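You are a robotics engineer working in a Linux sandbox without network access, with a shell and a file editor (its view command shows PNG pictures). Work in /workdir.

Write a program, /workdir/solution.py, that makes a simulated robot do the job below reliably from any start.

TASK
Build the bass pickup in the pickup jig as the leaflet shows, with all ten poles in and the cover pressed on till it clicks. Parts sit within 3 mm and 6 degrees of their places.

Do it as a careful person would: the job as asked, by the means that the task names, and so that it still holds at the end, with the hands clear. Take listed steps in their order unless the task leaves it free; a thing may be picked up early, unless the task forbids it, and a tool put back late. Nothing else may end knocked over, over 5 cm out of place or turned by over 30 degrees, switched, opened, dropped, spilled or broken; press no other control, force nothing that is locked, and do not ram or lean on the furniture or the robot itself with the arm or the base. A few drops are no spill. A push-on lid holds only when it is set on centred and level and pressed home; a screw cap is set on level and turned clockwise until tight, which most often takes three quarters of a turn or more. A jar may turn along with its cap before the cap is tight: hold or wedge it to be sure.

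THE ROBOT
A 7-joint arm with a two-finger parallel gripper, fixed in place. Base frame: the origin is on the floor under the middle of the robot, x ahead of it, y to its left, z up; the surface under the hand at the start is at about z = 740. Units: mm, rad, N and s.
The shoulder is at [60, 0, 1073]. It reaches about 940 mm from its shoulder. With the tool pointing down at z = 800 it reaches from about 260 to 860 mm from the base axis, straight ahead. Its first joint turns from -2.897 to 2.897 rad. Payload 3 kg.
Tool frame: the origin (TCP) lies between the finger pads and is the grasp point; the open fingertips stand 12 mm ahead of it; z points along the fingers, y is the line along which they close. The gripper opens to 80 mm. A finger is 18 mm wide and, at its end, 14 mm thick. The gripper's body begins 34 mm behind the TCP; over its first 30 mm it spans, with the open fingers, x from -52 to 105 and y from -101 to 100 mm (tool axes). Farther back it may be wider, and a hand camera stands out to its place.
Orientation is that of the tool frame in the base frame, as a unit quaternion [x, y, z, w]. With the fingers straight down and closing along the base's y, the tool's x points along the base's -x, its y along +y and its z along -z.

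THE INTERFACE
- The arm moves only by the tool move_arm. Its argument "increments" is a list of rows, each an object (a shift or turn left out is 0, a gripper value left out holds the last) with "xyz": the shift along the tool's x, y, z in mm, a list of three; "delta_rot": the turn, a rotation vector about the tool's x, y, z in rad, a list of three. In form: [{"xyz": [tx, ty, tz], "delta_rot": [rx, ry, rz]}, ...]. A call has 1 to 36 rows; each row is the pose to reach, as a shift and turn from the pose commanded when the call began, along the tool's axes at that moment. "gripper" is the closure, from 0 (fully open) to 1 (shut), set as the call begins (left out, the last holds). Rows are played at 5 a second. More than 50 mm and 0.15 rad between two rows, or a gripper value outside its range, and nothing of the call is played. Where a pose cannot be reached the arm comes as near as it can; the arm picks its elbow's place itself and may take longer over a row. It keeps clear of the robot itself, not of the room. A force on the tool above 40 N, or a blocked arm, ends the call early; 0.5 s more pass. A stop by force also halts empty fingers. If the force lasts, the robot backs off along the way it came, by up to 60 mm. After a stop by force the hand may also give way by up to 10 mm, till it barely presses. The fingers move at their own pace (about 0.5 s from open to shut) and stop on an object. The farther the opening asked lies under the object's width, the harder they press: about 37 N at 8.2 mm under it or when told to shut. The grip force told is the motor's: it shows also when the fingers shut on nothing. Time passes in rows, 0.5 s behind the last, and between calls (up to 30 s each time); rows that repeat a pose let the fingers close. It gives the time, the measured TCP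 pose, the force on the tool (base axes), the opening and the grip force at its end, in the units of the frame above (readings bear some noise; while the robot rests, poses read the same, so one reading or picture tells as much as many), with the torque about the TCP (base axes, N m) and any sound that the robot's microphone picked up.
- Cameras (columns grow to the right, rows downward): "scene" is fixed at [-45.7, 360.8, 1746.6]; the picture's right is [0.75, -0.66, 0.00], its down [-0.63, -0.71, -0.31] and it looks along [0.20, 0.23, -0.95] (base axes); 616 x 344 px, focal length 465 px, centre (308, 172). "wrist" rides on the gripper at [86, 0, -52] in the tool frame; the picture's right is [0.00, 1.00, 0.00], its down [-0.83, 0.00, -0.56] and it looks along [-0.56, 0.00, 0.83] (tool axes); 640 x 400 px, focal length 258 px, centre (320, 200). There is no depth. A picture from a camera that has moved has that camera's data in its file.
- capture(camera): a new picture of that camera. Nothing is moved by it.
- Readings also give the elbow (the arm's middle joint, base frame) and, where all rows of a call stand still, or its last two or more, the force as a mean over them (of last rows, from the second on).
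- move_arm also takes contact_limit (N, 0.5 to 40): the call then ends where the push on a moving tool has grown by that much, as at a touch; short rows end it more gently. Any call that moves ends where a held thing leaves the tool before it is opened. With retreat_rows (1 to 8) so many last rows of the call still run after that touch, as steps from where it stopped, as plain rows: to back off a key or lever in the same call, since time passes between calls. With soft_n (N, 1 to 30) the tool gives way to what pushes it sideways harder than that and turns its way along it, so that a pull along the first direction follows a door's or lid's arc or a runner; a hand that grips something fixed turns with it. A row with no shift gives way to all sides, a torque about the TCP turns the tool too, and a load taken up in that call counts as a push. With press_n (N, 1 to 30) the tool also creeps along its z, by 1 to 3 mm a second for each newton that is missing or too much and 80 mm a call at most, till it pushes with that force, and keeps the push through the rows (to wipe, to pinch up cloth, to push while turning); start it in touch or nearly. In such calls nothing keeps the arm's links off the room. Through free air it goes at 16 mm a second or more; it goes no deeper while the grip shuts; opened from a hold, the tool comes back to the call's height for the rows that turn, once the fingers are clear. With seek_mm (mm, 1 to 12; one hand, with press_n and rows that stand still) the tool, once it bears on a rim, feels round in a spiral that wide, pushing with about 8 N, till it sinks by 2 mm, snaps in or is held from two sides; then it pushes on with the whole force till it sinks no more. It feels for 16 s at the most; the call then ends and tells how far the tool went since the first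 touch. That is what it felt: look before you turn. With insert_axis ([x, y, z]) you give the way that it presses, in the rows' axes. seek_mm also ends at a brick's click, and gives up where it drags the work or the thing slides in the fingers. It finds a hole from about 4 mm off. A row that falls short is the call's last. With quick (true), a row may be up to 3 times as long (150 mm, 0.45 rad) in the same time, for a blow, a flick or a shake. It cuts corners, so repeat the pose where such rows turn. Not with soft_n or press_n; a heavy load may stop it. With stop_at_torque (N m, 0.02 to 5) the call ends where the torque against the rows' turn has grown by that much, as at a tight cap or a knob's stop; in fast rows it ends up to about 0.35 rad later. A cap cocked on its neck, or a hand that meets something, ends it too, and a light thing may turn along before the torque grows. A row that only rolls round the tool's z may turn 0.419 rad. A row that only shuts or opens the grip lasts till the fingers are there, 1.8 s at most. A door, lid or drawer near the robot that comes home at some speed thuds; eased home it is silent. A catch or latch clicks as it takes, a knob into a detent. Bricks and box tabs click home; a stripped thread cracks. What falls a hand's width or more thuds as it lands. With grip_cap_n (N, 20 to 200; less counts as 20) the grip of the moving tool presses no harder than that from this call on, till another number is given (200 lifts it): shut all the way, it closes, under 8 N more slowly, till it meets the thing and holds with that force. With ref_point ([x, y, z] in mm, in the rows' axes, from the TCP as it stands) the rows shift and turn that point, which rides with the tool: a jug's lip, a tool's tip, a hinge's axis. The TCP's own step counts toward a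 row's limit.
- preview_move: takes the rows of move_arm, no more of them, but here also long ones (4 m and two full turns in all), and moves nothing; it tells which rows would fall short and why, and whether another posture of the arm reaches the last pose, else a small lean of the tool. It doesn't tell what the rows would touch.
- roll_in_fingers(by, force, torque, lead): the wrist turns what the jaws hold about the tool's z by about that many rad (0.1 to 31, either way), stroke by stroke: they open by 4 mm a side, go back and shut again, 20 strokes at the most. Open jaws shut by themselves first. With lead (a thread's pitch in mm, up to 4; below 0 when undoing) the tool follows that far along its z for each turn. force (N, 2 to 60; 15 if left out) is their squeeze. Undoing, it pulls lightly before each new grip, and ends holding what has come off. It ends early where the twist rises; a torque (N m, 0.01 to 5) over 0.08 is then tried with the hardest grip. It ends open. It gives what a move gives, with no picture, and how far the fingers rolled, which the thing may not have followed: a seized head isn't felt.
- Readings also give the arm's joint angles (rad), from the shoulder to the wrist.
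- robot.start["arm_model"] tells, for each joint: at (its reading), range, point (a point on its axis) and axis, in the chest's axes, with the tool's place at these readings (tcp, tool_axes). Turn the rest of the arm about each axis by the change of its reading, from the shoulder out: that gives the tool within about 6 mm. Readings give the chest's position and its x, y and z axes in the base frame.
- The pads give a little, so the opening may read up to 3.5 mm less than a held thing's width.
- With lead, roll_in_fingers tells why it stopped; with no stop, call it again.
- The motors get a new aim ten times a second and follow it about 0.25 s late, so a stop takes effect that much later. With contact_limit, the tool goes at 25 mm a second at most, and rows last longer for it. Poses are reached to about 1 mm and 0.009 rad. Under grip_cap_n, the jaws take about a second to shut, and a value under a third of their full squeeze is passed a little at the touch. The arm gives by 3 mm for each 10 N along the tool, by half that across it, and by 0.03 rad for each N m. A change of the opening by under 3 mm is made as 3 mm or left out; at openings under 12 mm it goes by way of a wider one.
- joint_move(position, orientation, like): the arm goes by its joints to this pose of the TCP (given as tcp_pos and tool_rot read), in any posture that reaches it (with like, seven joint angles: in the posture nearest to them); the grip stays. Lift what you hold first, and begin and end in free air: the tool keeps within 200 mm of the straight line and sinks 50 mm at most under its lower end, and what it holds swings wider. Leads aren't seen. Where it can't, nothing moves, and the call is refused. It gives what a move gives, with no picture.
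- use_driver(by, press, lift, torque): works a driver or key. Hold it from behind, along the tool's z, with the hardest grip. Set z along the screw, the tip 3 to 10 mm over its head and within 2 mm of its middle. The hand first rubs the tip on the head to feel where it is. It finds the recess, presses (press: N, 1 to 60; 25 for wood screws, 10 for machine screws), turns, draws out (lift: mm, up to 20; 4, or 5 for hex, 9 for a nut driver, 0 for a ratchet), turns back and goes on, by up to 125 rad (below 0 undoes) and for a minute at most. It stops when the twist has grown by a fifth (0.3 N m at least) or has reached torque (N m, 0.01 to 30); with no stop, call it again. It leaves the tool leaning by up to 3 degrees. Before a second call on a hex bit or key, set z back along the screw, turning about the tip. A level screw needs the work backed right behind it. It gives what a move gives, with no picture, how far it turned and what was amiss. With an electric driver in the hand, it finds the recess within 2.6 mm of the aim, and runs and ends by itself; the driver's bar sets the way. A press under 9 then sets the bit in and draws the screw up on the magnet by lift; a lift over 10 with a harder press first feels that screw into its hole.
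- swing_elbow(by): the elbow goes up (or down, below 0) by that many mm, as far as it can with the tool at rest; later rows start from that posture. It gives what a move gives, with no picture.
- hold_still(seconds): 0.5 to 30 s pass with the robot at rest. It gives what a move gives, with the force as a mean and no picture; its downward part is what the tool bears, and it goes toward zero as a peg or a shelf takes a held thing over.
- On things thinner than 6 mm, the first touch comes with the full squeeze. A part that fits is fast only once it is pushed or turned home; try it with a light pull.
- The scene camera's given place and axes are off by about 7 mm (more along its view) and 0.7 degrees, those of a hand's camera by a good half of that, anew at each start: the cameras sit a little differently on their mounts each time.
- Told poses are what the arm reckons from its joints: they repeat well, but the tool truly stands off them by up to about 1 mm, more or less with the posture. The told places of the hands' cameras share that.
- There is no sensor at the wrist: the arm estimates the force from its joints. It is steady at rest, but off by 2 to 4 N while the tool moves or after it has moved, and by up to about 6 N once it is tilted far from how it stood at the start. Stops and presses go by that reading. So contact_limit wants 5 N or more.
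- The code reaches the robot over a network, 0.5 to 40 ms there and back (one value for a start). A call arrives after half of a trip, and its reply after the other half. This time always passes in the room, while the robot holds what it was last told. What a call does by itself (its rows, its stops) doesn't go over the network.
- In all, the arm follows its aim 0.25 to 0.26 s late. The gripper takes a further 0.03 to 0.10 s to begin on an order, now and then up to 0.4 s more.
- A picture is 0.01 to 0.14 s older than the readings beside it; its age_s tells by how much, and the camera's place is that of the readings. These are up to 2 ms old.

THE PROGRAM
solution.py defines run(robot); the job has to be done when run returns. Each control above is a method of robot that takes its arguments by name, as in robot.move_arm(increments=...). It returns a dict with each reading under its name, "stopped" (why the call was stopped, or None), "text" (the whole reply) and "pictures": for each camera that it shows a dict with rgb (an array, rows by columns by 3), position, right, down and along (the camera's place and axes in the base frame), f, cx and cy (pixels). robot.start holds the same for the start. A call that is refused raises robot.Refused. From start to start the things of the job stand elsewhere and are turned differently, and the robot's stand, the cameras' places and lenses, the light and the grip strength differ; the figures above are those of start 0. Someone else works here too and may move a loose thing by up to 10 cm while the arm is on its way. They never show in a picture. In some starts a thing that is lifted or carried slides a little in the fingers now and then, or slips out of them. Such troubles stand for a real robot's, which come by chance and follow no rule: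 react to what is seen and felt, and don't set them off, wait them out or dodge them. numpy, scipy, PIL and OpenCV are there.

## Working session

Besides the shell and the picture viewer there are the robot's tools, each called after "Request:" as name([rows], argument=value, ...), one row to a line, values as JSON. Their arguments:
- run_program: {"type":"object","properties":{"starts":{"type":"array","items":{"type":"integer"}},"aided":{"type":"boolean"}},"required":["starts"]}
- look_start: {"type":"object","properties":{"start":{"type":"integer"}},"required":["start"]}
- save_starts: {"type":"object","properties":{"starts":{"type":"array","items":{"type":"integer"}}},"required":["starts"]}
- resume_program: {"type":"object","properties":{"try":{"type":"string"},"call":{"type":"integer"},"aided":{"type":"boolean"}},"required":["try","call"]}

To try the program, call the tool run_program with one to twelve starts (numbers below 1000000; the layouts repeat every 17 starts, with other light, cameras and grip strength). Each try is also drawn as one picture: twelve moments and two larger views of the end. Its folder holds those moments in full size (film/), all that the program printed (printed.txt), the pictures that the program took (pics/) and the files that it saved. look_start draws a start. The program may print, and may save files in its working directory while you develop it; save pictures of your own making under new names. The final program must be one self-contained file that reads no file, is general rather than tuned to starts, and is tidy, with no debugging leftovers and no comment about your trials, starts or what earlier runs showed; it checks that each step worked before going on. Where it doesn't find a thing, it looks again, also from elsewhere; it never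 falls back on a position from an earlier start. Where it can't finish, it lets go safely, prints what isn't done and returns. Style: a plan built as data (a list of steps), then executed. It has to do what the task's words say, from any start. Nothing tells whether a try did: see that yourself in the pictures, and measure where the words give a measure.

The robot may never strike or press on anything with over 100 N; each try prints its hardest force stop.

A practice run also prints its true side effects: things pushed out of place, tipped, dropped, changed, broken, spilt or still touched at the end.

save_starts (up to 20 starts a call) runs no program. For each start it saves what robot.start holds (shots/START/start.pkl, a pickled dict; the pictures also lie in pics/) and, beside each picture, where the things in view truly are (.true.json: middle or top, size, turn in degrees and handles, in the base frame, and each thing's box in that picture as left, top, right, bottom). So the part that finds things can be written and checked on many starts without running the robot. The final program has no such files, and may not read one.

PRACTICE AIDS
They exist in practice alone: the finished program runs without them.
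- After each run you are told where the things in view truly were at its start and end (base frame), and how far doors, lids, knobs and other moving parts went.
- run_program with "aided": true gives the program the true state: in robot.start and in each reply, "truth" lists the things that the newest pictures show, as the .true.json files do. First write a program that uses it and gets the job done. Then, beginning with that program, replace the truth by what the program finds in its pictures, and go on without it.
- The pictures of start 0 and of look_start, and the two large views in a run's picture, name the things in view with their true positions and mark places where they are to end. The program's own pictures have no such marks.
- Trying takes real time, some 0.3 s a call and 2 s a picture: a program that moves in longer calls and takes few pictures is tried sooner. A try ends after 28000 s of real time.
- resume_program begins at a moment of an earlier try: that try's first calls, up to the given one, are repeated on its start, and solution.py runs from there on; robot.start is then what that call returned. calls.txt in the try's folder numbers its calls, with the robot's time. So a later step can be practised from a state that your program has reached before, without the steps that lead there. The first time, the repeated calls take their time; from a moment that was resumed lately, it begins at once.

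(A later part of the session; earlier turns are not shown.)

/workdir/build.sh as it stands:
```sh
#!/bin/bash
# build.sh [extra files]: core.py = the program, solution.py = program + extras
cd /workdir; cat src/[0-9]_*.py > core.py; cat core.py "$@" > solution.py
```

```bash
cd /workdir; cat src/5_*.py; cat src/6_*.py
```

```text
# ---------------------------------------------------------------------------- moving

SHOULDER = np.array([60.0, 0.0, 1073.0])
AT_EASE = [0.9, 0.1, 0, 2.0, 0, 0.9, 0]  # joint angles in rad


def bearing(position):
    return heading(np.asarray(position)[:2] - SHOULDER[:2])


def lean_and_yaw(pose):
    """A tool pose as the lean from upright (rotation vector) and the yaw, counted as the wrist winds."""
    axis = np.cross([0, 0, -1], pose[:3, 2])
    lean = axis / max(np.linalg.norm(axis), 1e-9) * np.degrees(np.arccos(np.clip(-pose[2, 2], -1, 1)))
    yaw = heading(-(nudge([0, 0, 0, *-lean]) @ pose)[:3, 0])
    middle = bearing(pose[:3, 3] - 200 * pose[:3, 2]) + 45
    return lean, middle + wrap(yaw - middle)


def strain(pose):
    """How near a tool pose is to the arm's limits: 0 is at ease, from 1 on it is out of reach."""
    flange = pose[:3, 3] - 207 * pose[:3, 2] - SHOULDER
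    outward = flange - (flange @ pose[:3, 2]) * pose[:3, 2]
    stretch = np.linalg.norm(flange - 88 * outward / np.linalg.norm(outward))
    wound = abs(lean_and_yaw(pose)[1] - bearing(flange + SHOULDER) - 45)
    return max(0.0, (stretch - 690) / 24, (260 - stretch) / 50, (wound - 135) / 20)


def path(start, end, stride, twist=7.5):
    """Poses on the straight way from start to end, at most stride mm and twist degrees apart."""
    (lean_a, yaw_a), (lean_b, yaw_b) = lean_and_yaw(start), lean_and_yaw(end)
    way = end[:3, 3] - start[:3, 3]
    angle = np.linalg.norm(lean_b - lean_a) + abs(yaw_b - yaw_a)
    count = int(max(np.linalg.norm(way) / stride, angle / twist)) + 1
    return [shift(*(start[:3, 3] + t * way)) @ nudge([0, 0, 0, *(lean_a + t * (lean_b - lean_a))])
            @ hand_pose((0, 0, 0), yaw_a + t * (yaw_b - yaw_a)) for t in np.arange(1, count + 1) / count]


class Arm:
    """Moves the tool to poses in the base frame and keeps track of the commanded pose."""

    def __init__(self, robot):
        self.robot, self.reading, self.eye = robot, robot.start, NOMINAL_EYE
        self.aim, self.held_width, self.clicked = self.tool, 0, False

    @property
    def tool(self):
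        pose = shift(*self.reading["tcp_pos"])
        pose[:3, :3] = Rotation.from_quat(self.reading["tool_rot"]).as_matrix()
        return pose

    @property
    def opening(self):
        return self.reading["grip_width"]

    @property
    def twisted(self):
        """Whether the first and the third joint have wound against each other."""
        return abs(self.reading["joint angles"][2]) > 1.0

    def pose_at(self, angles):
        """The tool's pose at these joint angles."""
        model, pose = self.robot.start["arm_model"], shift(*self.robot.start["chest position"])
        for point, axis, change in zip(model["point"], model["axis"], np.degrees(np.subtract(angles, model["at"]))):
            pose = pose @ nudge([*point, *np.multiply(axis, change)]) @ inv(shift(*point))
        tool = shift(*model["tcp"])
        tool[:3, :3] = np.transpose(model["tool_axes"])
        return pose @ tool

    def joint_move(self, pose, like):
        """Goes to a pose by the joints, in the posture nearest to one, if there is a way."""
        with suppress(self.robot.Refused):
            self.reading = self.robot.joint_move(position=pose[:3, 3].tolist(), like=[float(angle) for angle in like],
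                                                 orientation=Rotation.from_matrix(pose[:3, :3]).as_quat().tolist())
            self.aim = self.tool

    def untwist(self, pose):
        self.joint_move(pose, [np.radians(bearing(pose[:3, 3])), *AT_EASE[1:]])

    def come_over(self):
        """Turns a little to the left, stretches the elbow, stands upright and comes down in front."""
        turned = np.add(self.reading["joint angles"], [0.2, 0, 0, 0, 0, 0, 0])
        stretched, upright = [*turned[:3], 0.8, *turned[4:]], [0.9, 0, 0, 0.6, 0, 1.5, turned[6]]
        for posture in (turned, stretched, upright, AT_EASE):
            for angles in np.linspace(self.reading["joint angles"], posture, 3)[1:]:
                self.joint_move(self.pose_at(angles), angles)
        if np.abs(np.subtract(self.reading["joint angles"], AT_EASE)).max() > 0.8:
            raise Trouble("the arm found no way to the front")

    def rows(self, poses):
        steps = [inv(self.aim) @ pose for pose in poses]
        return [{"xyz": step[:3, 3].tolist(), "delta_rot": Rotation.from_matrix(step[:3, :3]).as_rotvec().tolist()}
                for step in steps]

    def preview(self, *waypoints):
        poses = [pose for a, b in zip((self.aim, *waypoints), waypoints) for pose in path(a, b, 200, 60)]
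        return self.robot.preview_move(increments=self.rows(poses))["text"]

    def can_reach(self, *waypoints):
        return "every row is in reach" in self.preview(*waypoints)

    def meets_body(self, pose):
        return "robot's body" in self.preview(pose)

    def play(self, poses, **options):
        """Plays the poses as one call; tells whether it was stopped early."""
        self.reading = self.robot.move_arm(increments=self.rows(poses), **options)
        stopped, text = bool(self.reading["stopped"]), self.reading["text"]
        self.clicked |= bool(re.search("heard:.*(snap|click)", text))
        if "now the measured one" in text or "press_n" in options:
            self.aim = self.tool
        elif stopped or "out of reach" in text:
            self.aim = min(poses, key=lambda pose: np.abs((pose - self.tool) * [300, 300, 300, 1]).sum()).copy()
            self.aim[:3, 3] = self.tool[:3, 3]
        else:
            self.aim = poses[-1].copy()
        if self.opening < self.held_width - 4.5:
            self.held_width = 0
            raise Trouble("the part slipped out of the fingers")
        return stopped

    def go(self, *waypoints, stride=35, opening=None):
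        """Goes through free air from pose to pose and comes to rest at the last."""
        poses = [pose for a, b in zip((self.aim, *waypoints), waypoints) for pose in path(a, b, stride) + [b]]
        options = {} if opening is None else {"gripper": 1 - opening / 80}
        for first in range(0, len(poses), 36):
            if self.play(poses[first:first + 36], **options):
                raise Trouble(f"the arm was stopped ({self.reading['stopped']})")
        self.arrive()
        miss = inv(self.aim) @ self.tool
        self.aim = self.aim @ nudge(np.r_[miss[:3, 3], Rotation.from_matrix(miss[:3, :3]).as_rotvec(True)] * 0.3)

    def arrive(self, **options):
        """Makes up for a miss of the aim; tells whether that was stopped early."""
        target = self.aim
        for settled in (False, True, False, True):
            if np.linalg.norm((self.tool - target)[:3, 3]) < 1.4:
                break
            if settled:
                self.aim = self.tool
            if self.play(path(self.aim, target, 4)[:33] + [target] * 2, **options):
                return True
        return False

    def lower(self, target, slow_from, force=7):
        """Goes down to a pose, the last mm slowly, and stops at a touch; gives how far above that was."""
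        poses = path(self.aim, raised(target, slow_from), 4, 2) + path(raised(target, slow_from), target, 1.5)
        touched = any(self.play(poses[first:first + 36], contact_limit=force) for first in range(0, len(poses), 36))
        return self.tool[2, 3] - target[2, 3] if touched or self.arrive(contact_limit=force) else 0

    def feel_in(self, width):
        """Feels round on a rim till the held thing sinks in."""
        down = self.aim[:3, :3].T @ [0, 0, -1]
        self.play([self.aim] * 2, press_n=8, seek_mm=width, insert_axis=down.tolist())

    def grip(self, width):
        self.play([self.aim] * 6, gripper=1, grip_cap_n=30)
        if not width - 3.6 < self.opening < width + 1.5:
            raise Trouble(f"the fingers closed to {self.opening:.1f} mm instead of {width}")
        self.held_width = width

    def release(self, opening):
        self.held_width = 0
        self.play([self.aim] * 3, gripper=1 - min(opening, 80) / 80)

    def look(self):
        data = self.robot.capture(camera="wrist")["pictures"]["wrist"]
        return Picture(data, self.reading["tcp_pos"], self.opening, self.eye)


def viewpoint(point, yaw, pitch, distance):
    """A tool pose in reach from which the camera sees a point at that distance, just clear of the fingers."""
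    poses = [hand_pose((0, 0, 0), yaw, pitch + more) for more in range(0, 45, 5)]
    poses = [shift(*(point - apply(pose @ NOMINAL_EYE, [0, -0.1 * distance, distance]))) @ pose for pose in poses]
    return min(poses, key=lambda pose: max(strain(pose), 0.7))


# ---------------------------------------------------------------------------- choosing how to hold

# An option is a tool pose with the fingers' opening there. For a grasp, width is what the fingers
# close on; a makeshift one only serves to move the thing to a better place, and swing is the change
# of pitch that brings a lying pole upright.
Option = namedtuple("Option", "cost pose opening width makeshift swing", defaults=(0, False, 0))
SHALLOW = 3.8


def fingers_at(pose, opening):
    return apply(pose, np.vstack(on_both_fingers(FINGER_POINTS, opening)))


def tips_at(point, yaw, pitch, roll, offset=0.0):
    """The tool pose that puts the point between the fingers' ends, offset mm towards the camera."""
    return hand_pose(point, yaw, pitch, roll) @ shift(-offset, 0, -TIP)


def above(pose, opening, level):
    """The pose, raised if need be so that no fingertip is under a level."""
    return raised(pose, max(0, level - fingers_at(pose, opening)[:, 2].min()))


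def part_grasps(thing, depth, level):
    """Grasps across a part, with the fingertips depth mm under its top or, second best, less."""
    width, height = 2 * thing.shape.half[1], thing.shape.height
    leans = product((0, 8, -8, 16, -16, 26, -26), (0, 3, -3, 7, -7, 12, -12, 18, -18))
    for (pitch, roll), flip, along in product(leans, (0, 180), (0, -10, 10, -22, 22, -34, 34)):
        makeshift = abs(roll) > 3 or abs(along) > 10 or abs(pitch) > (16 if depth > SHALLOW else 0)
        for sink, extra in ((max(depth, 8) if makeshift else depth, 0), (min(SHALLOW, height - 0.9), 1.5)):
            slant = width / 2 * abs(np.sin(np.radians(roll)))
            wanted = thing.pose @ tips_at((along, 0, height - sink - slant), flip, pitch, roll)
            pose = above(wanted, width, level + 0.8)
            if sink + PAD * abs(np.sin(np.radians(pitch))) - (pose - wanted)[2, 3] > 1.5:
                cost = abs(pitch) / 12 + abs(roll) / 3 + abs(along) / 12 + 2 * makeshift + extra
                yield Option(cost, pose, width + 14, width, makeshift)
                yield Option(cost + 0.6, pose, width + 7, width, makeshift)


@cache
def round_grasps():
    """Grasps by the upper end of a pole that stands with its centre at the origin."""
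    choices = product(range(0, 360, 6), (0, 8, 16, 24), (0, -3, 3, -5.2, 5.2, -6.5, 6.5), (20, 15))
    return [Option(pitch / 12 + (offset / 4) ** 2 + (opening < 20) * 0.5, tips_at((0, 0, 2.5), yaw, pitch, 0, offset),
                   opening, 2 * POLE_RADIUS, abs(offset) > 6) for yaw, pitch, offset, opening in choices]


def standing_grasps(thing):
    place = shift(*thing.pose[:3, 3])
    return [option._replace(pose=place @ option.pose) for option in round_grasps()]


def swinging_grasps(thing):
    """Slanted grasps of a lying pole that leave its foot free, so that it can be swung upright."""
    middle, axis = thing.pose[:3, 3], heading(thing.pose[:, 2])
    pitches = ((28, 3), (22, 3.5), (16, 4.5), (-45, 3.5), (-38, 4.5))
    for flip, roll, opening, (pitch, cost) in product((0, 180), (0, 5, -5, 10, -10), (22, 15), pitches):
        pose = hand_pose((0, 0, 0), axis + flip, pitch, roll)
        corners = apply(pose, [(-PAD, 0, TIP), (PAD, 0, TIP)])
        to_foot = apply(turn("z", axis + flip), [np.sign(pitch), 0, 0])
        pose = shift(*(middle + to_foot * (POLE_LENGTH / 2 - 2.5 - (corners @ to_foot).max()))) @ pose
        cost += abs(roll) / 5 + (opening < 20) * 0.5
        yield Option(cost, low_on(pose, thing), opening, 2 * POLE_RADIUS, True, -90 * np.sign(pitch))


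def freeing_grasps(thing):
    """Grasps of a lying pole, across or by its ends, that only serve to get it out of a tight place."""
    middle, axis = thing.pose[:3, 3], heading(thing.pose[:, 2])
    centre_line = apply(thing.pose, [(0, 0, z) for z in np.linspace(-POLE_LENGTH / 2, POLE_LENGTH / 2, 7)])

    def between_pads(pose, slack):
        x, _, z = apply(inv(pose), centre_line).T
        return (np.abs(x) < PAD) & (z < TIP + slack)

    slants = [(0, 0), (12, 0), (24, 0), (0, 5), (0, -5), (0, 10), (0, -10), (12, 10), (12, -10)]
    offsets = (0, -2, 2, -4.5, 4.5, -6.5, 6.5, -7.5, 7.5)
    for yaw, (pitch, roll), offset, lift in product((axis, axis + 180), slants, offsets, (0, 2.5, 5)):
        cost = 9 + pitch / 12 + abs(roll) / 5 + abs(offset) / 2 + lift
        pose = low_on(tips_at(middle, yaw + 90, pitch, roll, offset), thing, lift)
        if between_pads(pose, 1.5).all():
            yield from (Option(cost + 1, pose, opening, POLE_LENGTH, True) for opening in (33, 26))
        for skew in (0, 12, -12, 24, -24):
            spot = middle + apply(turn("z", yaw), [offset, 0, 0])
            pose = low_on(tips_at(spot, yaw + skew, pitch, roll, offset), thing, lift)
            if between_pads(pose, -0.5).sum() > 1:
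                yield from (Option(cost + abs(skew) / 6, pose, opening, 2 * POLE_RADIUS, True)
                            for opening in (22, 15 + abs(skew) / 5))


def low_on(pose, pole, lift=0.0):
    """The pose at the height where the fingertips just clear what a pole lies on, or by lift mm more."""
    return raised(pose, pole.pose[2, 3] - POLE_RADIUS + 0.8 + lift - fingers_at(pose, 12)[:, 2].min())


def tightness(bench, option, without=()):
    """A cost for coming near things with the hand; infinite if it would touch."""
    hand = apply(option.pose, HAND_POINTS)
    fingers = bench.clearance(fingers_at(option.pose, option.opening), without)
    if fingers < 0.7:
        return np.inf
    body = min(bench.clearance(hand), 2 * (hand[:, 2].min() - bench.level))
    return max(3 / fingers - 0.4, 0) + max(12 / body - 0.6, 0) if body > 6 else np.inf


def ranked(options, further_cost):
    """The options that can be had, the cheapest first; further costs are reckoned only as needed."""
    queue = [(option.cost, index, False, option) for index, option in enumerate(options)]
    heapq.heapify(queue)
    while queue:
        cost, index, complete, option = heapq.heappop(queue)
        if complete:
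            yield option._replace(cost=cost)
        elif (effort := strain(option.pose)) < 1 and (more := further_cost(option)) < np.inf:
            heapq.heappush(queue, (cost + 2 * effort + more, index, True, option))
```

```bash
cd /workdir; sed -n 1,330p src/7_job.py
```

```text
# ---------------------------------------------------------------------------- the job

# A seat is a part's place in the jig's frame.
Seat = namedtuple("Seat", "shape x y z")

PLATE_SEAT = Seat(PLATE, 0, 0, 16)
COIL_SEATS = [Seat(COIL, 0, y, 19) for y in (ROW, -ROW)]
POLE_SEATS = [Seat(POLE, x, y, 29) for y in (ROW, -ROW) for x in HOLES]
COVER_SEAT = Seat(COVER, 0, 0, 19.5)
BENCH_Z, HOVER = 740, 45

# Bearings at which the jig is looked for if the scene camera doesn't show it.
SWEEP = (45, 75, 100, 75, 45, 10, -25, -55, -20, 15)
# Spots about the jig at which the wrist camera looks for parts.
NEAR_SPOTS = [(x, -135) for x in (-255, -85, 85, 255)] + [(x, 100) for x in (255, 85, -85, -255)]
FAR_SPOTS = [(-330, -20), (-260, -290), (0, -270), (260, -290), (380, -120), (380, 110), (170, 0), (0, 0), (-170, 0)]
# Offsets from a hole's seen place at which a pole is tried.
PROBES = [(0, 0), (1, 0), (-1, 0), (0, 1), (0, -1), (2, 0), (-2, 0),
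          (1.2, 1), (-1.2, -1), (1.2, -1), (-1.2, 1), (3, 0), (-3, 0)]


class Job:
    """The steps of the job and what they share: the arm, the bench and the thing in the hand.

    The stack is the jig's frame, moved by the play that the parts have in it. The grip is the held
    thing's pose in the tool frame, the sight is that pose as the wrist camera last saw it.
    """

    def __init__(self, robot):
        self.robot, self.arm = robot, Arm(robot)
        self.bench = self.stack = self.held = self.grip = self.sight = None
        self.surveyed, self.setbacks = False, 0
        self.random = np.random.default_rng(1)

    # ---- getting about

    def room(self, pose, opening):
        points = [fingers_at(pose, opening), apply(pose, HAND_POINTS)]
        if self.held:
            line = np.linspace(-1, 1, 9)
            body = self.held.shape.body
            points.append(apply(pose @ self.grip, np.vstack([body * [along, 1, 1] for along in line])))
        points = np.vstack(points)
        return min(self.bench.clearance(points), points[:, 2].min() - self.bench.level)

    def travel(self, target, opening=None):
        """Goes to a pose, at the least height at which the hand and its load clear everything."""
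        if self.arm.twisted and not self.held:
            self.arm.go(raised(self.arm.aim, max(self.bench.level + 170 - self.arm.aim[2, 3], 0)))
            self.arm.untwist(hand_pose(apply(self.bench.jig.pose, [0, -20, 200]), self.bench.back))
        start, widest = self.arm.aim, max(self.arm.opening, opening or 0)
        for height in min(start[2, 3], target[2, 3]) + np.arange(0, 300, 10):
            up, over = (raised(pose, max(0, height - pose[2, 3])) for pose in (start, target))
            if all(self.room(pose, widest) > 9 for pose in path(up, over, 12, 6)):
                break
        if opening is not None and up[2, 3] > start[2, 3]:
            self.arm.go(up)
        self.arm.go(up, over, target, stride=28 if self.held else 40, opening=opening)

    def view(self, point, yaw, pitch, distance, opening=80):
        self.travel(viewpoint(point, yaw, pitch, distance), opening)
        return self.arm.look()

    def choose(self, options, further_cost, what):
        """The cheapest option that the arm reaches; after setbacks, chance brings in other ones."""
        def cost(option):
            turning = abs(lean_and_yaw(option.pose)[1] - lean_and_yaw(self.arm.aim)[1])
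            return further_cost(option) + turning / 400 + self.random.uniform(0, min(self.setbacks, 3) / 2)

        for option in islice(ranked(options, cost), 12):
            if self.arm.can_reach(raised(option.pose, HOVER), option.pose):
                return option
        raise Trouble(f"found no way to {what}")

    def free_arm(self):
        """The arm may start hooked round the camera mast of its stand."""
        if self.setbacks or not self.arm.can_reach(self.arm.pose_at(AT_EASE)):
            self.arm.come_over()

    # ---- finding things

    def find_jig(self):
        scene = Picture(self.robot.capture(camera="scene")["pictures"]["scene"])
        hints = [pose for _, pose in match(JIG, [scene], Grid(shift(300, 200, BENCH_Z), 600, 700, 3))]
        hints += [turn("z", angle) @ shift(620, 0, BENCH_Z) for angle in SWEEP]
        for point in [hint[:3, 3] for hint in hints if 350 < gap(hint, np.eye(4)) < 850]:
            view = viewpoint(point, bearing(point), -15, 400)
            if self.arm.meets_body(view):
                continue
            self.arm.go(view, opening=80)
            picture = self.arm.look()
            for _, guess in match(JIG, [picture], Grid(shift(*point), 330, 330, 2), 2):
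                pose, share = measure(JIG.outlines, guess, [picture], (10, 10, 5, 1, 1, 5))
                if share > 0.6:
                    facing_away = abs(wrap(heading(pose[:, 1]) - bearing(pose[:3, 3]))) < 90
                    self.bench = Bench(levelled(pose) @ turn("z", 0 if facing_away else 180))
                    return
        raise Trouble("the jig is nowhere to be seen")

    def calibrate_camera(self):
        top, back = apply(self.bench.jig.pose, [0, 0, 16]), self.bench.back
        views = ((-75, 0), (0, -25), (0, 15), (90, -25), (90, 0), (170, 0))
        pictures = [self.view(top, back + yaw, pitch, 165) for yaw, pitch in views]
        self.arm.eye, self.stack = calibrate(pictures, self.bench.jig.pose)
        self.bench = Bench(self.stack)

    def survey(self, *earlier):
        """Looks over the bench, and farther out while anything is missing; after setbacks from other sides."""
        pictures, scatter = list(earlier), 25 * (self.setbacks > 1)
        for spots, half_sides in ((NEAR_SPOTS, (440, 320)), (FAR_SPOTS, (520, 420))):
            for spot in spots:
                u, v, yaw = self.random.uniform(-scatter, scatter, 3)
                point = apply(self.bench.jig.pose @ shift(u, v), [*spot, 0])
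                view = viewpoint(point, self.bench.back + yaw, -15, 250)
                if not self.arm.meets_body(view):
                    self.travel(view, 80)
                    pictures.append(self.arm.look())
            self.bench.survey(pictures, *half_sides)
            for pole in self.bench.maybe_poles[:8]:
                with suppress(Trouble):
                    if self.bench.lacks_pole(pole.pose):
                        self.look_closely(pole)
                        self.bench.loose.append(pole)
                        self.bench.map_clutter(pictures)
            if not any(self.bench.missing(shape) for shape in (PLATE, COIL, COVER, POLE)):
                break
        self.surveyed = True

    def seat_pose(self, seat):
        return (self.bench.jig.pose if seat is PLATE_SEAT else self.stack) @ shift(seat.x, seat.y, seat.z)

    def look_again(self, thing, picture, least_share=0.55):
        """A loose thing's pose in a near picture."""
        outlines, starts, radii = thing.shape.outlines, [thing.pose], (5, 3, 2, 2)
        if thing.shape is not POLE:
            spread, radii = (4, 4, 2, 2, 2, 4), (14, 9, 6, 4, 3, 2, 2)
        else:
            starts += [shift(*offset) @ thing.pose for offset in circle(0, 0, 0, 2.5, 6)]
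            spread = (2, 2, 0, 0, 0, 0)
            if lying(thing.pose):
                starts = [start @ turn("x", angle) for start in starts for angle in (0, -12, 12)]
                outlines, spread = outlines[1:], (0, 2, 2, 8, 0, 0)
        pose, share = max((measure(outlines, start, [picture], spread, radii=radii) for start in starts), key=by_share)
        if share < least_share:
            if thing.shape is POLE:
                self.bench.no_poles.append(thing.pose)
            raise Trouble(f"the {thing.shape.name} is not where it was")
        return levelled(pose) if tilt(pose) < 3 else pose

    def look_closely(self, pole):
        """Measures a pole from near by: a lying one from straight above, a standing one at a slant."""
        pitch = -25 if lying(pole.pose) else -5
        options = [Option(distance / 20, viewpoint(pole.pose[:3, 3], self.bench.back + yaw, pitch, distance), 80)
                   for yaw in range(-90, 181, 45) for distance in (150, 185)]
        view = self.choose(options, lambda option: 0 if self.room(option.pose, 80) > 15 else np.inf, "look at the pole")
        self.travel(view.pose, 80)
        pole.pose = self.look_again(pole, self.arm.look(), 0.67)

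    def sight_in_hand(self, picture, guess):
        """The held part's pose in the tool frame as a picture shows it; the guess if it shows too little."""
        shape, tries = self.held.shape, [(picture.tool @ guess, 0.55)]
        if shape is POLE:
            starts, spread, radii = [shift(z=-slide) for slide in (0, 2, 4, 6)], (0.3, 0.3, 2, 1, 1, 0), (4, 3, 2, 2)
        else:
            starts = [shift(z=-slide) @ turn("y", pivot) for slide in (0, 3) for pivot in (0, -7, 7)]
            spread, radii = (3, 0.7, 3, 3, 5, 1), (16, 10, 6, 4, 3, 3)
        for start in starts:
            tries.append(measure(shape.outlines, picture.tool @ guess @ start, [picture], spread, radii=radii))
            if tries[1][1] > 0.7:
                break
        return inv(picture.tool) @ max(tries, key=by_share)[0]

    def follow_slide(self, picture):
        """Corrects the grip by as much as the held part has moved in the picture since it was taken."""
        sight, body = self.sight_in_hand(picture, self.sight), self.held.shape.body
        before, now = (picture.project(apply(picture.tool @ pose, body)) for pose in (self.sight, sight))
        if np.linalg.norm(now - before, axis=1).max() > 3:
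            self.grip, self.sight = sight @ inv(self.sight) @ self.grip, sight

    def look_at_holes(self, pictures, rows):
        """Measures the coils in these rows; the stack has a little play in the jig."""
        outlines = [line._replace(points=line.points + [0, y, 19]) for y in rows
                    for x, line in zip_longest(HOLES, COIL.outlines) if Seat(POLE, x, y, 29) not in self.bench.built]
        hidden = [apply(thing.pose, prism(circle(0, 0, 10, POLE_RADIUS), 5))
                  for thing in self.bench.built.values() if thing.shape is POLE]
        if self.held:
            hidden.append(apply(pictures[0].tool @ self.grip, self.held.shape.body))
        pose, share = measure(outlines, self.bench.jig.pose, pictures, (1.5, 1.5, 0, 0, 0, 1), hidden)
        if share < 0.45:
            raise Trouble("can't make out the coil's holes")
        self.restack(pose)

    def restack(self, stack):
        for thing in self.bench.built.values():
            thing.pose = stack @ inv(self.stack) @ thing.pose
        self.stack = stack

    def hole_is_empty(self, seat, picture):
        """An empty hole is far darker than the coil around it."""
        rings = apply(self.seat_pose(seat), [circle(0, 0, 4.8, radius) for radius in (2.2, 8)])
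        hole, around = np.median(picture.sample(picture.rgb, picture.project(rings)).mean(axis=2), axis=1)
        return hole < 0.3 * around

    def pole_excess(self, seat, picture):
        """By how much the pole in a seat sticks out too far; None if no pole stands there."""
        pose = self.seat_pose(seat)
        shares = {excess: measure(stub(excess), pose, [picture], (1, 1, 0, 0, 0, 0), radii=(4, 3, 2, 2))[1]
                  for excess in range(0, 16, 3)}
        excess = max(shares, key=shares.get)
        return excess if shares[excess] > 0.7 and not self.hole_is_empty(seat, picture) else None

    def look_at_stack(self):
        """Pictures of the jig from straight above and from the front; after setbacks from other sides."""
        middle = apply(self.bench.jig.pose, [0, 0, 30])
        yaw = self.bench.back + self.random.uniform(-25, 25) * (self.setbacks > 1)
        return [self.view(middle, yaw, pitch, distance) for pitch, distance in ((-25, 150), (5, 135))]

    def confirm_part(self, seat, pictures):
        """Takes a part as built if the pictures show it in its seat.

        From above, glare hides the colours; from the front, the cover's sides mirror the jig.
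        """
        wanted = self.bench.jig.pose @ shift(seat.x, seat.y, seat.z)
        coloured = self.bench.has_colour(seat.shape, wanted, pictures[1:])
        pictures = pictures[:1] if seat is COVER_SEAT else pictures
        pose, share = measure(seat.shape.outlines, wanted, pictures, (2, 2, 3, 2, 2, 2))
        self.bench.built.pop(seat, None)
        if share < 0.6 or displacement(seat.shape, wanted, pose) > 3.5 or not coloured:
            return False
        pose, _ = measure(seat.shape.outlines, wanted, pictures, (2, 2, 0, 0, 0, 2))
        self.restack(pose @ shift(-seat.x, -seat.y, -seat.z))
        self.bench.built[seat] = Thing(seat.shape, pose)
        return True

    def count_poles(self, pictures):
        self.look_at_holes(pictures, (ROW, -ROW))
        for seat in POLE_SEATS:
            self.bench.built.pop(seat, None)
            if (excess := self.pole_excess(seat, pictures[1])) is not None:
                self.bench.built[seat] = Thing(POLE, raised(self.seat_pose(seat), excess))

    def is_proud(self, seat):
        return self.bench.built[seat].pose[2, 3] > self.seat_pose(seat)[2, 3] + 1

    # ---- taking and putting down

    def grasps(self, thing, depth):
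        if thing.shape is not POLE:
            return part_grasps(thing, SHALLOW if thing.shape is FALLEN_COIL else depth, self.bench.level)
        return chain(swinging_grasps(thing), freeing_grasps(thing)) if lying(thing.pose) else standing_grasps(thing)

    def depth(self, seat):
        """How far the fingers reach down a part; beside a coil that is in, there is no room for them."""
        if seat.shape is COIL and any(other in self.bench.built for other in COIL_SEATS):
            return SHALLOW
        return {PLATE: 4.8, POLE: 7.5}.get(seat.shape, 10)

    def easiest(self, seat):
        """The loose part for a seat that is in the way there, or else the easiest to take."""
        def cost(thing):
            grasps = ranked(self.grasps(thing, self.depth(seat)), lambda option: tightness(self.bench, option, [thing]))
            return next((grasp.cost for grasp in grasps), np.inf)

        things, costs = sorted(self.bench.parts(seat.shape), key=lambda thing: gap(thing.pose, self.stack)), []
        if not things:
            raise Trouble(f"no loose {seat.shape.name} is to be seen")
        for thing in things:
            costs.append(cost(thing))
            if costs[-1] < 1 or gap(thing.pose, self.stack) < 55:
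                break
        return things[int(np.argmin(costs))]

    def pick(self, thing, depth):
        """Takes a thing up after a last look: at a lying pole from straight above, else from over the grasp."""
        rolling = thing.shape is POLE and lying(thing.pose)
        if rolling:
            self.look_closely(thing)
        for _ in range(3):
            grasp = self.choose(self.grasps(thing, depth), lambda option: tightness(self.bench, option, [thing]),
                                f"take the {thing.shape.name}")
            self.travel(raised(grasp.pose, HOVER), grasp.opening)
            before = thing.pose
            if not rolling:
                thing.pose = self.look_again(thing, self.arm.look())
            if displacement(thing.shape, before, thing.pose) < 5:
                break
        target = above(thing.pose @ inv(before) @ grasp.pose, grasp.width, self.bench.level + 0.8)
        if self.arm.lower(target, 12) > 1.5:
            raise Trouble(f"something is in the fingers' way at the {thing.shape.name}")
        self.arm.grip(grasp.width)
        self.bench.loose.remove(thing)
        self.held, self.grip = thing, inv(target) @ thing.pose
        self.grip[::2, 3] = (inv(self.arm.tool) @ thing.pose)[::2, 3]
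        if not grasp.makeshift:
            self.sight = self.sight_in_hand(self.arm.look(), self.grip)
        self.arm.go(raised(self.arm.aim, 25), stride=10)
        return grasp

    def fetch(self, seat):
        """Ends with a part for the seat in the hand, held such that it can be fitted."""
        thing = self.easiest(seat)
        for _ in range(5):
            grasp = self.pick(thing, self.depth(seat))
            if grasp.swing:
                self.stand_up(grasp.swing)
            elif grasp.makeshift:
                self.set_aside()
            elif thing.shape is FALLEN_COIL:
                self.roll_over()
            else:
                return
        raise Trouble(f"can't get a good hold of the {thing.shape.name}")

    def put_down(self, option, pose):
        """Lowers the held thing till it rests, and lets go."""
        self.travel(raised(option.pose, 25))
        self.arm.lower(raised(option.pose, -1.5), 8)
        self.arm.release(option.opening)
        self.held.pose = pose
        self.bench.loose.append(self.held)
        self.held, back = None, self.arm.aim @ shift(z=-10)
        self.arm.go(back, raised(back, 25), stride=10)

    def set_aside(self):
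        """Puts the held thing on a free, handy piece of the bench."""
        shape, opening, now = self.held.shape, self.arm.opening + 12, self.arm.aim @ self.grip
        resting = shift(*now[:3, 3]) if shape is POLE else levelled(now)
        if shape is POLE and lying(now):
            resting = resting @ turn("z", heading(now[:, 2])) @ turn("y", 90)
        height = resting[2, 3] - apply(resting, shape.body)[:, 2].min()
```

```bash
cd /workdir; sed -n 330,600p src/7_job.py; cat resume.py
```

```text
        height = resting[2, 3] - apply(resting, shape.body)[:, 2].min()
        axis, options = heading(resting[:, 2 if lying(resting) else 0]), []
        for u, v, flip in product(range(-260, 261, 20), range(-220, 121, 20), (-90, 90)):
            spot = apply(self.bench.jig.pose, [u, v, height])
            move = shift(*spot) @ turn("z", bearing(spot) + flip - axis) @ shift(*-now[:3, 3])
            cost = gap(move @ now, now) / 150 + abs(gap(move @ now, shift(*SHOULDER)) - 560) / 150
            options.append(Option(cost, above(move @ self.arm.aim, opening, self.bench.level + 0.8), opening))

        def crowding(option):
            around = apply(shift(*(option.pose @ self.grip)[:2, 3], self.bench.level + 5),
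                           np.vstack([circle(0, 0, 0, radius, 24) for radius in (0, 20, 40, 55, 70)]))
            return tightness(self.bench, option) + 100 / max(self.bench.clearance(around), 1e-3) - 100 / 30

        option = self.choose(options, crowding, f"put the {shape.name} down")
        move = option.pose @ inv(self.arm.aim)
        pose = move @ resting
        pose[2, 3] = self.bench.level + height
        self.put_down(option, pose)

    def stand_up(self, swing):
        """Swings the held pole upright and stands it near an edge of the jig or the block.

        There the slanted hand has room below it. What lean is left, the pole loses by itself.
        """
        foot = self.arm.aim[:3, :3] @ [np.sign(swing), 0, 0]
        grip = self.grip @ turn("x", 180 * ((self.arm.aim @ self.grip)[:3, 2] @ foot > 0))
        grip = grip @ turn("z", heading(grip[1, :2]) - 90)
        spots = [apply(self.bench.jig.pose, [x, y, 16]) for x, y in product((-76, 76), (-18, 0, 18))]
        spots += [apply(self.bench.jig.pose, [x, -42, 16]) for x in (-15, 15)]
        spots += [apply(block.pose, [x, y, 18]) for block in self.bench.parts(BLOCK)
                  for x, y in [(-76, 0), (76, 0), *product((-48, -16, 16, 48), (-36, 36))]]
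        options = []
        for spot, yaw, lean in product(spots, range(0, 360, 15), (0, 5, 10, 14)):
            from_foot = shift(z=POLE_LENGTH / 2 + lean / 12) @ inv(grip)
            leaning = [shift(*spot) @ turn("z", yaw) @ turn("y", side * lean) @ from_foot for side in (-1, 1)]
            pose = min(leaning, key=lambda pose: pose[2, 2])
            outward = pose[:2, 2] @ (spot - SHOULDER)[:2] / np.linalg.norm((spot - SHOULDER)[:2])
            cost = (lean / 8) ** 2 + 4 * max(abs(outward + 0.1) - 0.3, 0) + gap(pose, self.arm.aim) / 400
            options.append(Option(cost, pose, 22))
        option = self.choose(options, lambda option: tightness(self.bench, option), "stand the pole up")
        bottom = apply(option.pose @ grip, [0, 0, -POLE_LENGTH / 2])
        chosen = min(spots, key=lambda spot: np.linalg.norm(spot - bottom))
        self.put_down(option, raised(shift(*chosen), POLE_LENGTH / 2))

    def roll_over(self):
        """Sets the held coil on one edge on the block, leaning so far that it tips onto its face when let go."""
        spots = [(0, x, y) for x, y in product((-30, 0, 30), (-15, 0, 15))] + [(90, 0, y) for y in (25, 40, 55)]
        edges = [block.pose @ turn("z", yaw + flip) @ shift(x, y, BLOCK.height)
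                 for block in self.bench.parts(BLOCK) for yaw, x, y in spots for flip in (0, 180)]
        leaning = turn("x", -41) @ shift(0, -FALLEN_COIL.half[1])
        options = [Option(0, edge @ leaning @ turn("z", flip) @ inv(self.grip), 24)
                   for edge, flip in product(edges, (0, 180))]
        option = self.choose(options, lambda option: tightness(self.bench, option), "roll the coil over")
        edge = edges[np.argmin([gap(edge @ leaning, option.pose @ self.grip) for edge in edges])]
        coil = self.held
        self.put_down(option, edge @ shift(0, COIL.half[1]))
        coil.shape = COIL

    # ---- fitting

    def line_up(self, seat):
        """Brings the held part over its seat and lines it up by sight.

        Gives the tool pose that would seat it, and how far above that the fingers have to stay. The
        second coil leans away from the first, which lets it down farther.
        """
        opening, hover = self.arm.opening + 7, 29 if seat.shape is POLE else 30
        lean = -7 * np.sign(seat.y) * (self.depth(seat) == SHALLOW)

        def seating(angle):
            return self.seat_pose(seat) @ turn("x", lean) @ turn("z", angle) @ inv(self.grip)

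        def drop(pose):
            return next((lift for lift in np.arange(0, 25, 0.5)
                         if self.bench.clearance(fingers_at(raised(pose, lift), opening)) > 0.5), np.inf)

        def cost(option):
            lift = drop(option.pose)
            return lift / 8 + tightness(self.bench, option._replace(pose=raised(option.pose, min(lift, 25) + 8)))

        options = [Option(0, seating(angle), opening) for angle in range(0, 360, 10 if seat.shape is POLE else 180)]
        tool = self.choose(options, cost, f"fit the {seat.shape.name}").pose
        angle = heading((inv(seating(0) @ self.grip) @ tool @ self.grip)[:, 0])
        for _ in range(4):
            self.travel(raised(tool, hover))
            picture = self.arm.look()
            self.follow_slide(picture)
            if seat.shape is POLE:
                self.look_at_holes([picture], [seat.y])
                if not self.hole_is_empty(seat, picture):
                    raise Trouble("the hole is not free")
            before, tool = tool, seating(angle)
            if displacement(seat.shape, before @ self.grip, tool @ self.grip) < 2.5:
                return tool, drop(tool)
        raise Trouble(f"the {seat.shape.name} doesn't keep still in the fingers")

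    def let_go(self):
        self.arm.release(self.arm.opening + 7.5)
        self.held = None
        self.arm.go(raised(self.arm.aim, 36), stride=10)

    def fit_part(self, seat):
        if seat in self.bench.built:
            return
        self.fetch(seat)
        self.arm.clicked = False
        for _ in range(3):
            tool, drop = self.line_up(seat)
            if drop > 8:
                raise Trouble(f"held like this, the {seat.shape.name} can't be set low enough")
            short = self.arm.lower(raised(tool, drop - 2), 20 if seat is COVER_SEAT else 10) - 2
            if 1.5 < short < (19 if seat is COVER_SEAT else 8):
                self.arm.feel_in(3)
                short = self.arm.tool[2, 3] - tool[2, 3] - drop
            if short < 2 and gap(self.arm.tool, tool) < 3.5:
                break
            self.arm.go(raised(self.arm.aim, 15), stride=10)
        else:
            raise Trouble(f"the {seat.shape.name} doesn't go into its place")
        self.let_go()
        if not self.confirm_part(seat, self.look_at_stack()):
            raise Trouble(f"the {seat.shape.name} doesn't sit right")

    def fit_pole(self, seat):
        if seat not in self.bench.built:
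            self.insert_pole(seat)
        if self.is_proud(seat):
            self.press_pole(seat)

    def insert_pole(self, seat):
        """Where the pole meets the rim, it is lifted and tried a little aside: rubbing would tip it in the fingers."""
        self.fetch(seat)
        tool, drop = self.line_up(seat)
        drop = min(drop, 10)
        for aside in PROBES:
            target = shift(*apply(turn("z", heading(tool[:, 0])), [*aside, drop])) @ tool
            height = drop + self.arm.lower(target, 19 - drop, force=11)
            if height < 11:
                break
            if height > 18:
                raise Trouble("something lies over the hole")
            self.arm.go(raised(self.arm.aim, 4))
        else:
            raise Trouble("the pole doesn't go into its hole")
        self.let_go()
        self.bench.built[seat] = Thing(POLE, self.seat_pose(seat))
        if self.pole_excess(seat, self.arm.look()) != 0:
            self.count_poles(self.look_at_stack())
        if seat not in self.bench.built:
            raise Trouble("the pole is not in its hole")

    def press_pole(self, seat):
        pose = tips_at(apply(self.seat_pose(seat), [0, 0, POLE_LENGTH / 2]), self.bench.back, 0, 0)
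        self.travel(raised(pose, 25), 0)
        self.arm.lower(raised(pose, -1), 16)
        self.arm.play([self.arm.aim] * 10, press_n=25)
        self.arm.go(raised(self.arm.aim, 36), stride=10)
        self.count_poles(self.look_at_stack())

    def check_poles(self):
        """Makes sure that all ten poles are in and down before the cover hides the coils."""
        self.count_poles(self.look_at_stack())
        for seat in POLE_SEATS:
            self.fit_pole(seat)
        if any(seat not in self.bench.built or self.is_proud(seat) for seat in POLE_SEATS):
            raise Trouble("not all poles are down in their holes")

    def press_cover(self):
        """Presses on both long rims of the cover, a little harder each time, till it clicks."""
        top = apply(self.seat_pose(COVER_SEAT), [0, 0, COVER.height])
        options = [Option(0, tips_at(top, heading(self.stack[:, 0]) + flip, 0, 0), 38) for flip in (0, 180)]
        pose = self.choose(options, lambda option: 0, "press the cover").pose
        self.travel(raised(pose, 20), 38)
        self.arm.lower(raised(pose, -1), 8)
        while not self.arm.clicked and self.arm.aim[2, 3] > pose[2, 3] - 18:
            if self.arm.play([raised(self.arm.aim, -0.5), raised(self.arm.aim, -1.0)]):
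                break
        self.arm.go(raised(pose, 30), stride=8)
        if not self.arm.clicked:
            raise Trouble("the cover didn't click")

    def clear_hand(self):
        if not self.confirm_part(COVER_SEAT, self.look_at_stack()):
            raise Trouble("the cover doesn't sit right")
        self.arm.go(raised(self.arm.aim, 80))

    # ---- after a setback

    def free_hand(self):
        """Gets the hand up and empty, without dropping anything."""
        if not self.arm.held_width:
            self.held = None
            self.arm.release(max(self.arm.opening + 6, 16))
        if self.bench and self.arm.tool[2, 3] < self.bench.level + 90:
            self.arm.go(raised(self.arm.aim, 35), stride=10)
        if self.held:
            self.set_aside()

    def take_stock(self):
        """Sees afresh what is in the jig and what lies about."""
        built, pictures = self.bench.built, self.look_at_stack()
        if all(seat in built for seat in POLE_SEATS):
            self.confirm_part(COVER_SEAT, pictures)
        elif all(seat in built for seat in COIL_SEATS):
            self.count_poles(pictures)
        elif PLATE_SEAT in built:
            for seat in COIL_SEATS:
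                self.confirm_part(seat, pictures)
        else:
            self.confirm_part(PLATE_SEAT, pictures)
        self.survey(*pictures)


Step = namedtuple("Step", "what action arguments", defaults=[()])

PLAN = [
    Step("get the arm free", Job.free_arm),
    Step("find the jig", Job.find_jig),
    Step("calibrate the wrist camera", Job.calibrate_camera),
    Step("find the parts", Job.survey),
    Step("lay the baseplate in the jig", Job.fit_part, [PLATE_SEAT]),
    *[Step(f"set coil {number} on its pins", Job.fit_part, [seat]) for number, seat in enumerate(COIL_SEATS, 1)],
    *[Step(f"put in pole {number}", Job.fit_pole, [seat]) for number, seat in enumerate(POLE_SEATS, 1)],
    Step("check the poles", Job.check_poles),
    Step("set the cover on", Job.fit_part, [COVER_SEAT]),
    Step("press the cover till it clicks", Job.press_cover),
    Step("check the cover and clear the hand", Job.clear_hand),
]
ATTEMPTS = 8


def carry_out(job, step):
    """Tries a step, taking stock after each setback; tells whether it worked."""
    for job.setbacks in range(ATTEMPTS):
        try:
            if job.setbacks:
                job.free_hand()
                if job.surveyed:
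                    job.take_stock()
            step.action(job, *step.arguments)
            return True
        except (Trouble, job.robot.Refused, np.linalg.LinAlgError, cv2.error) as trouble:
            print(f"{step.what}: {trouble}")
    return False


def run(robot):
    job = Job(robot)
    for index, step in enumerate(PLAN):
        if not carry_out(job, step):
            with suppress(Trouble, robot.Refused):
                job.free_hand()
            print("Not done:", "; ".join(rest.what for rest in PLAN[index:]))
            return
    print("The pickup is built and its cover has clicked.")


# ======== development only: begin in the middle of the job
def _stock(job):
    job.arm.go(raised(job.arm.aim,30))
    pictures=job.look_at_stack(); job.bench.survey(pictures+[job.view(apply(job.bench.jig.pose,[x,-135,0]),job.bench.back,-15,250) for x in(-85,85)],200,200)
    job.bench.loose=[]; job.bench.rest=[]
    job.bench.built[PLATE_SEAT]=Thing(PLATE,job.seat_pose(PLATE_SEAT))
    job.take_stock()
    if all(s in job.bench.built for s in COIL_SEATS): job.take_stock()
PLAN[2]=Step('stock',_stock)
PLAN.insert(0,Step('up',lambda job:job.arm.go(raised(job.arm.aim,100))))
PLAN[:]=PLAN[:8]
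def _jig(job):
    job.arm.go(raised(job.arm.aim,100)); t=job.robot.capture(camera='scene')['truth']
    p=[x for x in t if x['name']=='green baseplate'][0]; pose=shift(*p['centre'][:2],740)@turn('z',p['yaw'])
    job.bench=Bench(pose@turn('z',0 if abs(wrap(heading(pose[:,1])-bearing(pose[:3,3])))<90 else 180))
PLAN[0:2]=[Step('jig',_jig)]
ATTEMPTS=3
```

```bash
cd /workdir; cp solution.py final_041.py; ./build.sh dev.py; for s in 101 111; do echo == $s; cat runs/041_start$s/printed.txt; tail -18 runs/041_start$s/calls.txt | tr '\n' ';'; echo; done
```

```text
== 101
The pickup is built and its cover has clicked.
265 414.4 s capture;266 416.9 s move_arm;267 417.0 s capture;268 417.0 s preview_move;269 422.2 s move_arm;270 424.7 s move_arm;271 425.9 s move_arm;272 427.0 s move_arm;273 428.1 s move_arm;274 429.3 s move_arm;275 430.8 s move_arm;276 432.0 s move_arm;277 433.3 s move_arm;278 438.3 s move_arm;279 438.3 s capture;280 440.9 s move_arm;281 440.9 s capture;282 442.3 s move_arm;
== 111
The pickup is built and its cover has clicked.
298 473.0 s move_arm;299 473.0 s capture;300 473.0 s preview_move;301 478.1 s move_arm;302 480.8 s move_arm;303 481.7 s move_arm;304 482.6 s move_arm;305 483.5 s move_arm;306 484.4 s move_arm;307 485.3 s move_arm;308 486.2 s move_arm;309 487.1 s move_arm;310 488.8 s move_arm;311 493.7 s move_arm;312 493.7 s capture;313 496.2 s move_arm;314 496.2 s capture;315 497.6 s move_arm;
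```

Request:
run_program(starts=[111,101,549,561])

```text
start 111: the program ran to its end; ended at 494 s after 308 calls; force stops 1, the hardest at 45 N; side effects: none; picture: runs/042_start111/film.png
truly, at the start (base frame, mm): green baseplate middle [151.0, 750.0, 758.0], turned -11.0 degrees; wound bass coil middle [-41.0, 543.0, 747.0], turned 84.0 degrees; wound bass coil middle [-206.0, 624.0, 747.0], turned -58.0 degrees; pole piece middle [388.0, 614.0, 750.0], turned -89.0 degrees; pole piece middle [371.0, 524.0, 750.0], turned 147.0 degrees; black bass cover middle [93.0, 444.0, 749.0], turned 4.0 degrees; control pot middle [507.0, 560.0, 757.0], turned 20.0 degrees; control pot middle [442.0, 626.0, 757.0], turned -35.0 degrees
truly, at the end (base frame, mm): green baseplate middle [99.0, 606.0, 760.0], turned 0.0 degrees; wound bass coil middle [99.0, 617.0, 766.0], turned 0.0 degrees; wound bass coil middle [99.0, 594.0, 766.0], turned 0.0 degrees; pole piece middle [99.0, 594.0, 769.0], turned -56.0 degrees; pole piece middle [82.0, 595.0, 769.0], turned -106.0 degrees; pole piece middle [116.0, 594.0, 769.0], turned -50.0 degrees; pole piece middle [134.0, 594.0, 769.0], turned -79.0 degrees; pole piece middle [117.0, 617.0, 769.0], turned -146.0 degrees; pole piece middle [64.0, 595.0, 769.0], turned -153.0 degrees; pole piece middle [81.0, 617.0, 769.0], turned 163.0 degrees; pole piece middle [134.0, 617.0, 769.0], turned -78.0 degrees; pole piece middle [64.0, 617.0, 769.0], turned -83.0 degrees; pole piece middle [99.0, 616.0, 769.0], turned 45.0 degrees; black bass cover middle [99.0, 606.0, 768.0], turned -1.0 degrees; baseplate rest middle [151.0, 750.0, 747.0], turned -11.0 degrees; drilled pole block middle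 [280.0, 630.0, 749.0], turned 0.0 degrees
The pickup is built and its cover has clicked.

start 101: the program ran to its end; ended at 442 s after 282 calls; force stops 0; side effects: none; picture: runs/042_start101/film.png
truly, at the start (base frame, mm): green baseplate middle [113.0, 713.0, 758.0], turned 4.0 degrees; wound bass coil middle [46.0, 607.0, 747.0], turned -120.0 degrees; wound bass coil middle [-115.0, 570.0, 747.0], turned 153.0 degrees; pole piece middle [448.0, 651.0, 750.0], turned -61.0 degrees; pole piece middle [428.0, 498.0, 750.0], turned 100.0 degrees; pole piece middle [433.0, 731.0, 750.0], turned -121.0 degrees; black bass cover middle [163.0, 449.0, 749.0], turned 115.0 degrees
truly, at the end (base frame, mm): green baseplate middle [200.0, 605.0, 760.0], turned 0.0 degrees; wound bass coil middle [201.0, 616.0, 766.0], turned -179.0 degrees; wound bass coil middle [201.0, 594.0, 766.0], turned -180.0 degrees; pole piece middle [219.0, 616.0, 769.0], turned -178.0 degrees; pole piece middle [184.0, 593.0, 769.0], turned -42.0 degrees; pole piece middle [236.0, 617.0, 769.0], turned 70.0 degrees; pole piece middle [201.0, 616.0, 769.0], turned -176.0 degrees; pole piece middle [201.0, 594.0, 769.0], turned -30.0 degrees; pole piece middle [166.0, 616.0, 769.0], turned -7.0 degrees; pole piece middle [184.0, 616.0, 769.0], turned 94.0 degrees; pole piece middle [218.0, 594.0, 769.0], turned 172.0 degrees; pole piece middle [166.0, 594.0, 769.0], turned 160.0 degrees; pole piece middle [236.0, 594.0, 769.0], turned -71.0 degrees; black bass cover middle [200.0, 605.0, 768.0], turned -180.0 degrees; baseplate rest middle [113.0, 713.0, 747.0], turned 4.0 degrees; drilled pole block middle [380.0, 630.0, 749.0], turned 0.0 degrees
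The pickup is built and its cover has clicked.

start 549: the program ran to its end; ended at 502 s after 314 calls; force stops 0; side effects: none; picture: runs/042_start549/film.png
truly, at the start (base frame, mm): green baseplate middle [-20.0, 737.0, 758.0], turned 2.0 degrees; wound bass coil middle [-150.0, 784.0, 747.0], turned 171.0 degrees; wound bass coil middle [-143.0, 660.0, 747.0], turned -95.0 degrees; pole piece middle [10.0, 793.0, 750.0], turned 172.0 degrees; pole piece middle [299.0, 543.0, 750.0], turned -159.0 degrees; pole piece middle [23.0, 514.0, 750.0], turned -49.0 degrees; pole piece middle [71.0, 546.0, 750.0], turned 26.0 degrees; pole piece middle [338.0, 532.0, 750.0], turned 90.0 degrees; pole piece middle [203.0, 787.0, 750.0], turned -170.0 degrees; pole piece middle [-32.0, 525.0, 750.0], turned -106.0 degrees; pole piece middle [61.0, 668.0, 750.0], turned 67.0 degrees; black bass cover middle [110.0, 754.0, 749.0], turned -1.0 degrees
truly, at the end (base frame, mm): green baseplate middle [50.0, 604.0, 760.0], turned 0.0 degrees; wound bass coil middle [50.0, 593.0, 766.0], turned 180.0 degrees; wound bass coil middle [50.0, 616.0, 766.0], turned 0.0 degrees; pole piece middle [86.0, 616.0, 769.0], turned -117.0 degrees; pole piece middle [32.0, 593.0, 769.0], turned -100.0 degrees; pole piece middle [32.0, 616.0, 769.0], turned 42.0 degrees; pole piece middle [67.0, 593.0, 769.0], turned 75.0 degrees; pole piece middle [85.0, 592.0, 769.0], turned -180.0 degrees; pole piece middle [50.0, 593.0, 769.0], turned 90.0 degrees; pole piece middle [15.0, 593.0, 769.0], turned -171.0 degrees; pole piece middle [68.0, 616.0, 769.0], turned -106.0 degrees; pole piece middle [50.0, 616.0, 769.0], turned -168.0 degrees; pole piece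 middle [15.0, 616.0, 769.0], turned 68.0 degrees; black bass cover middle [50.0, 604.0, 768.0], turned 0.0 degrees; baseplate rest middle [-20.0, 737.0, 747.0], turned 2.0 degrees; drilled pole block middle [237.0, 669.0, 749.0], turned -10.0 degrees
The pickup is built and its cover has clicked.

start 561: the program ran to its end; ended at 471 s after 295 calls; force stops 0; side effects: none; picture: runs/042_start561/film.png
truly, at the start (base frame, mm): green baseplate middle [44.0, 745.0, 758.0], turned 11.0 degrees; wound bass coil middle [-93.0, 620.0, 747.0], turned -169.0 degrees; wound bass coil middle [44.0, 496.0, 747.0], turned 131.0 degrees; pole piece middle [197.0, 590.0, 750.0], turned -144.0 degrees; pole piece middle [175.0, 777.0, 750.0], turned 4.0 degrees; pole piece middle [204.0, 795.0, 750.0], turned -154.0 degrees; pole piece middle [2.0, 589.0, 750.0], turned -165.0 degrees; pole piece middle [180.0, 542.0, 750.0], turned 141.0 degrees; pole piece middle [370.0, 518.0, 750.0], turned -46.0 degrees; pole piece middle [221.0, 490.0, 750.0], turned -42.0 degrees; pole piece middle [285.0, 531.0, 750.0], turned -153.0 degrees; pole piece middle [228.0, 616.0, 750.0], turned -14.0 degrees; black bass cover middle [362.0, 767.0, 749.0], turned 176.0 degrees
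truly, at the end (base frame, mm): green baseplate middle [100.0, 605.0, 760.0], turned 0.0 degrees; wound bass coil middle [100.0, 594.0, 766.0], turned 180.0 degrees; wound bass coil middle [100.0, 616.0, 766.0], turned 180.0 degrees; pole piece middle [65.0, 616.0, 769.0], turned -144.0 degrees; pole piece middle [135.0, 617.0, 769.0], turned -77.0 degrees; pole piece middle [117.0, 593.0, 769.0], turned -112.0 degrees; pole piece middle [82.0, 617.0, 769.0], turned -165.0 degrees; pole piece middle [100.0, 617.0, 769.0], turned -139.0 degrees; pole piece middle [100.0, 593.0, 769.0], turned -46.0 degrees; pole piece middle [117.0, 617.0, 769.0], turned -44.0 degrees; pole piece middle [64.0, 594.0, 769.0], turned -150.0 degrees; pole piece middle [134.0, 593.0, 769.0], turned -15.0 degrees; pole piece middle [82.0, 594.0, 769.0], turned -151.0 degrees; black bass cover middle [100.0, 605.0, 768.0], turned 180.0 degrees; baseplate rest middle [44.0, 745.0, 747.0], turned 11.0 degrees; drilled pole block middle [280.0, 630.0, 749.0], turned 0.0 degrees
The pickup is built and its cover has clicked.
```

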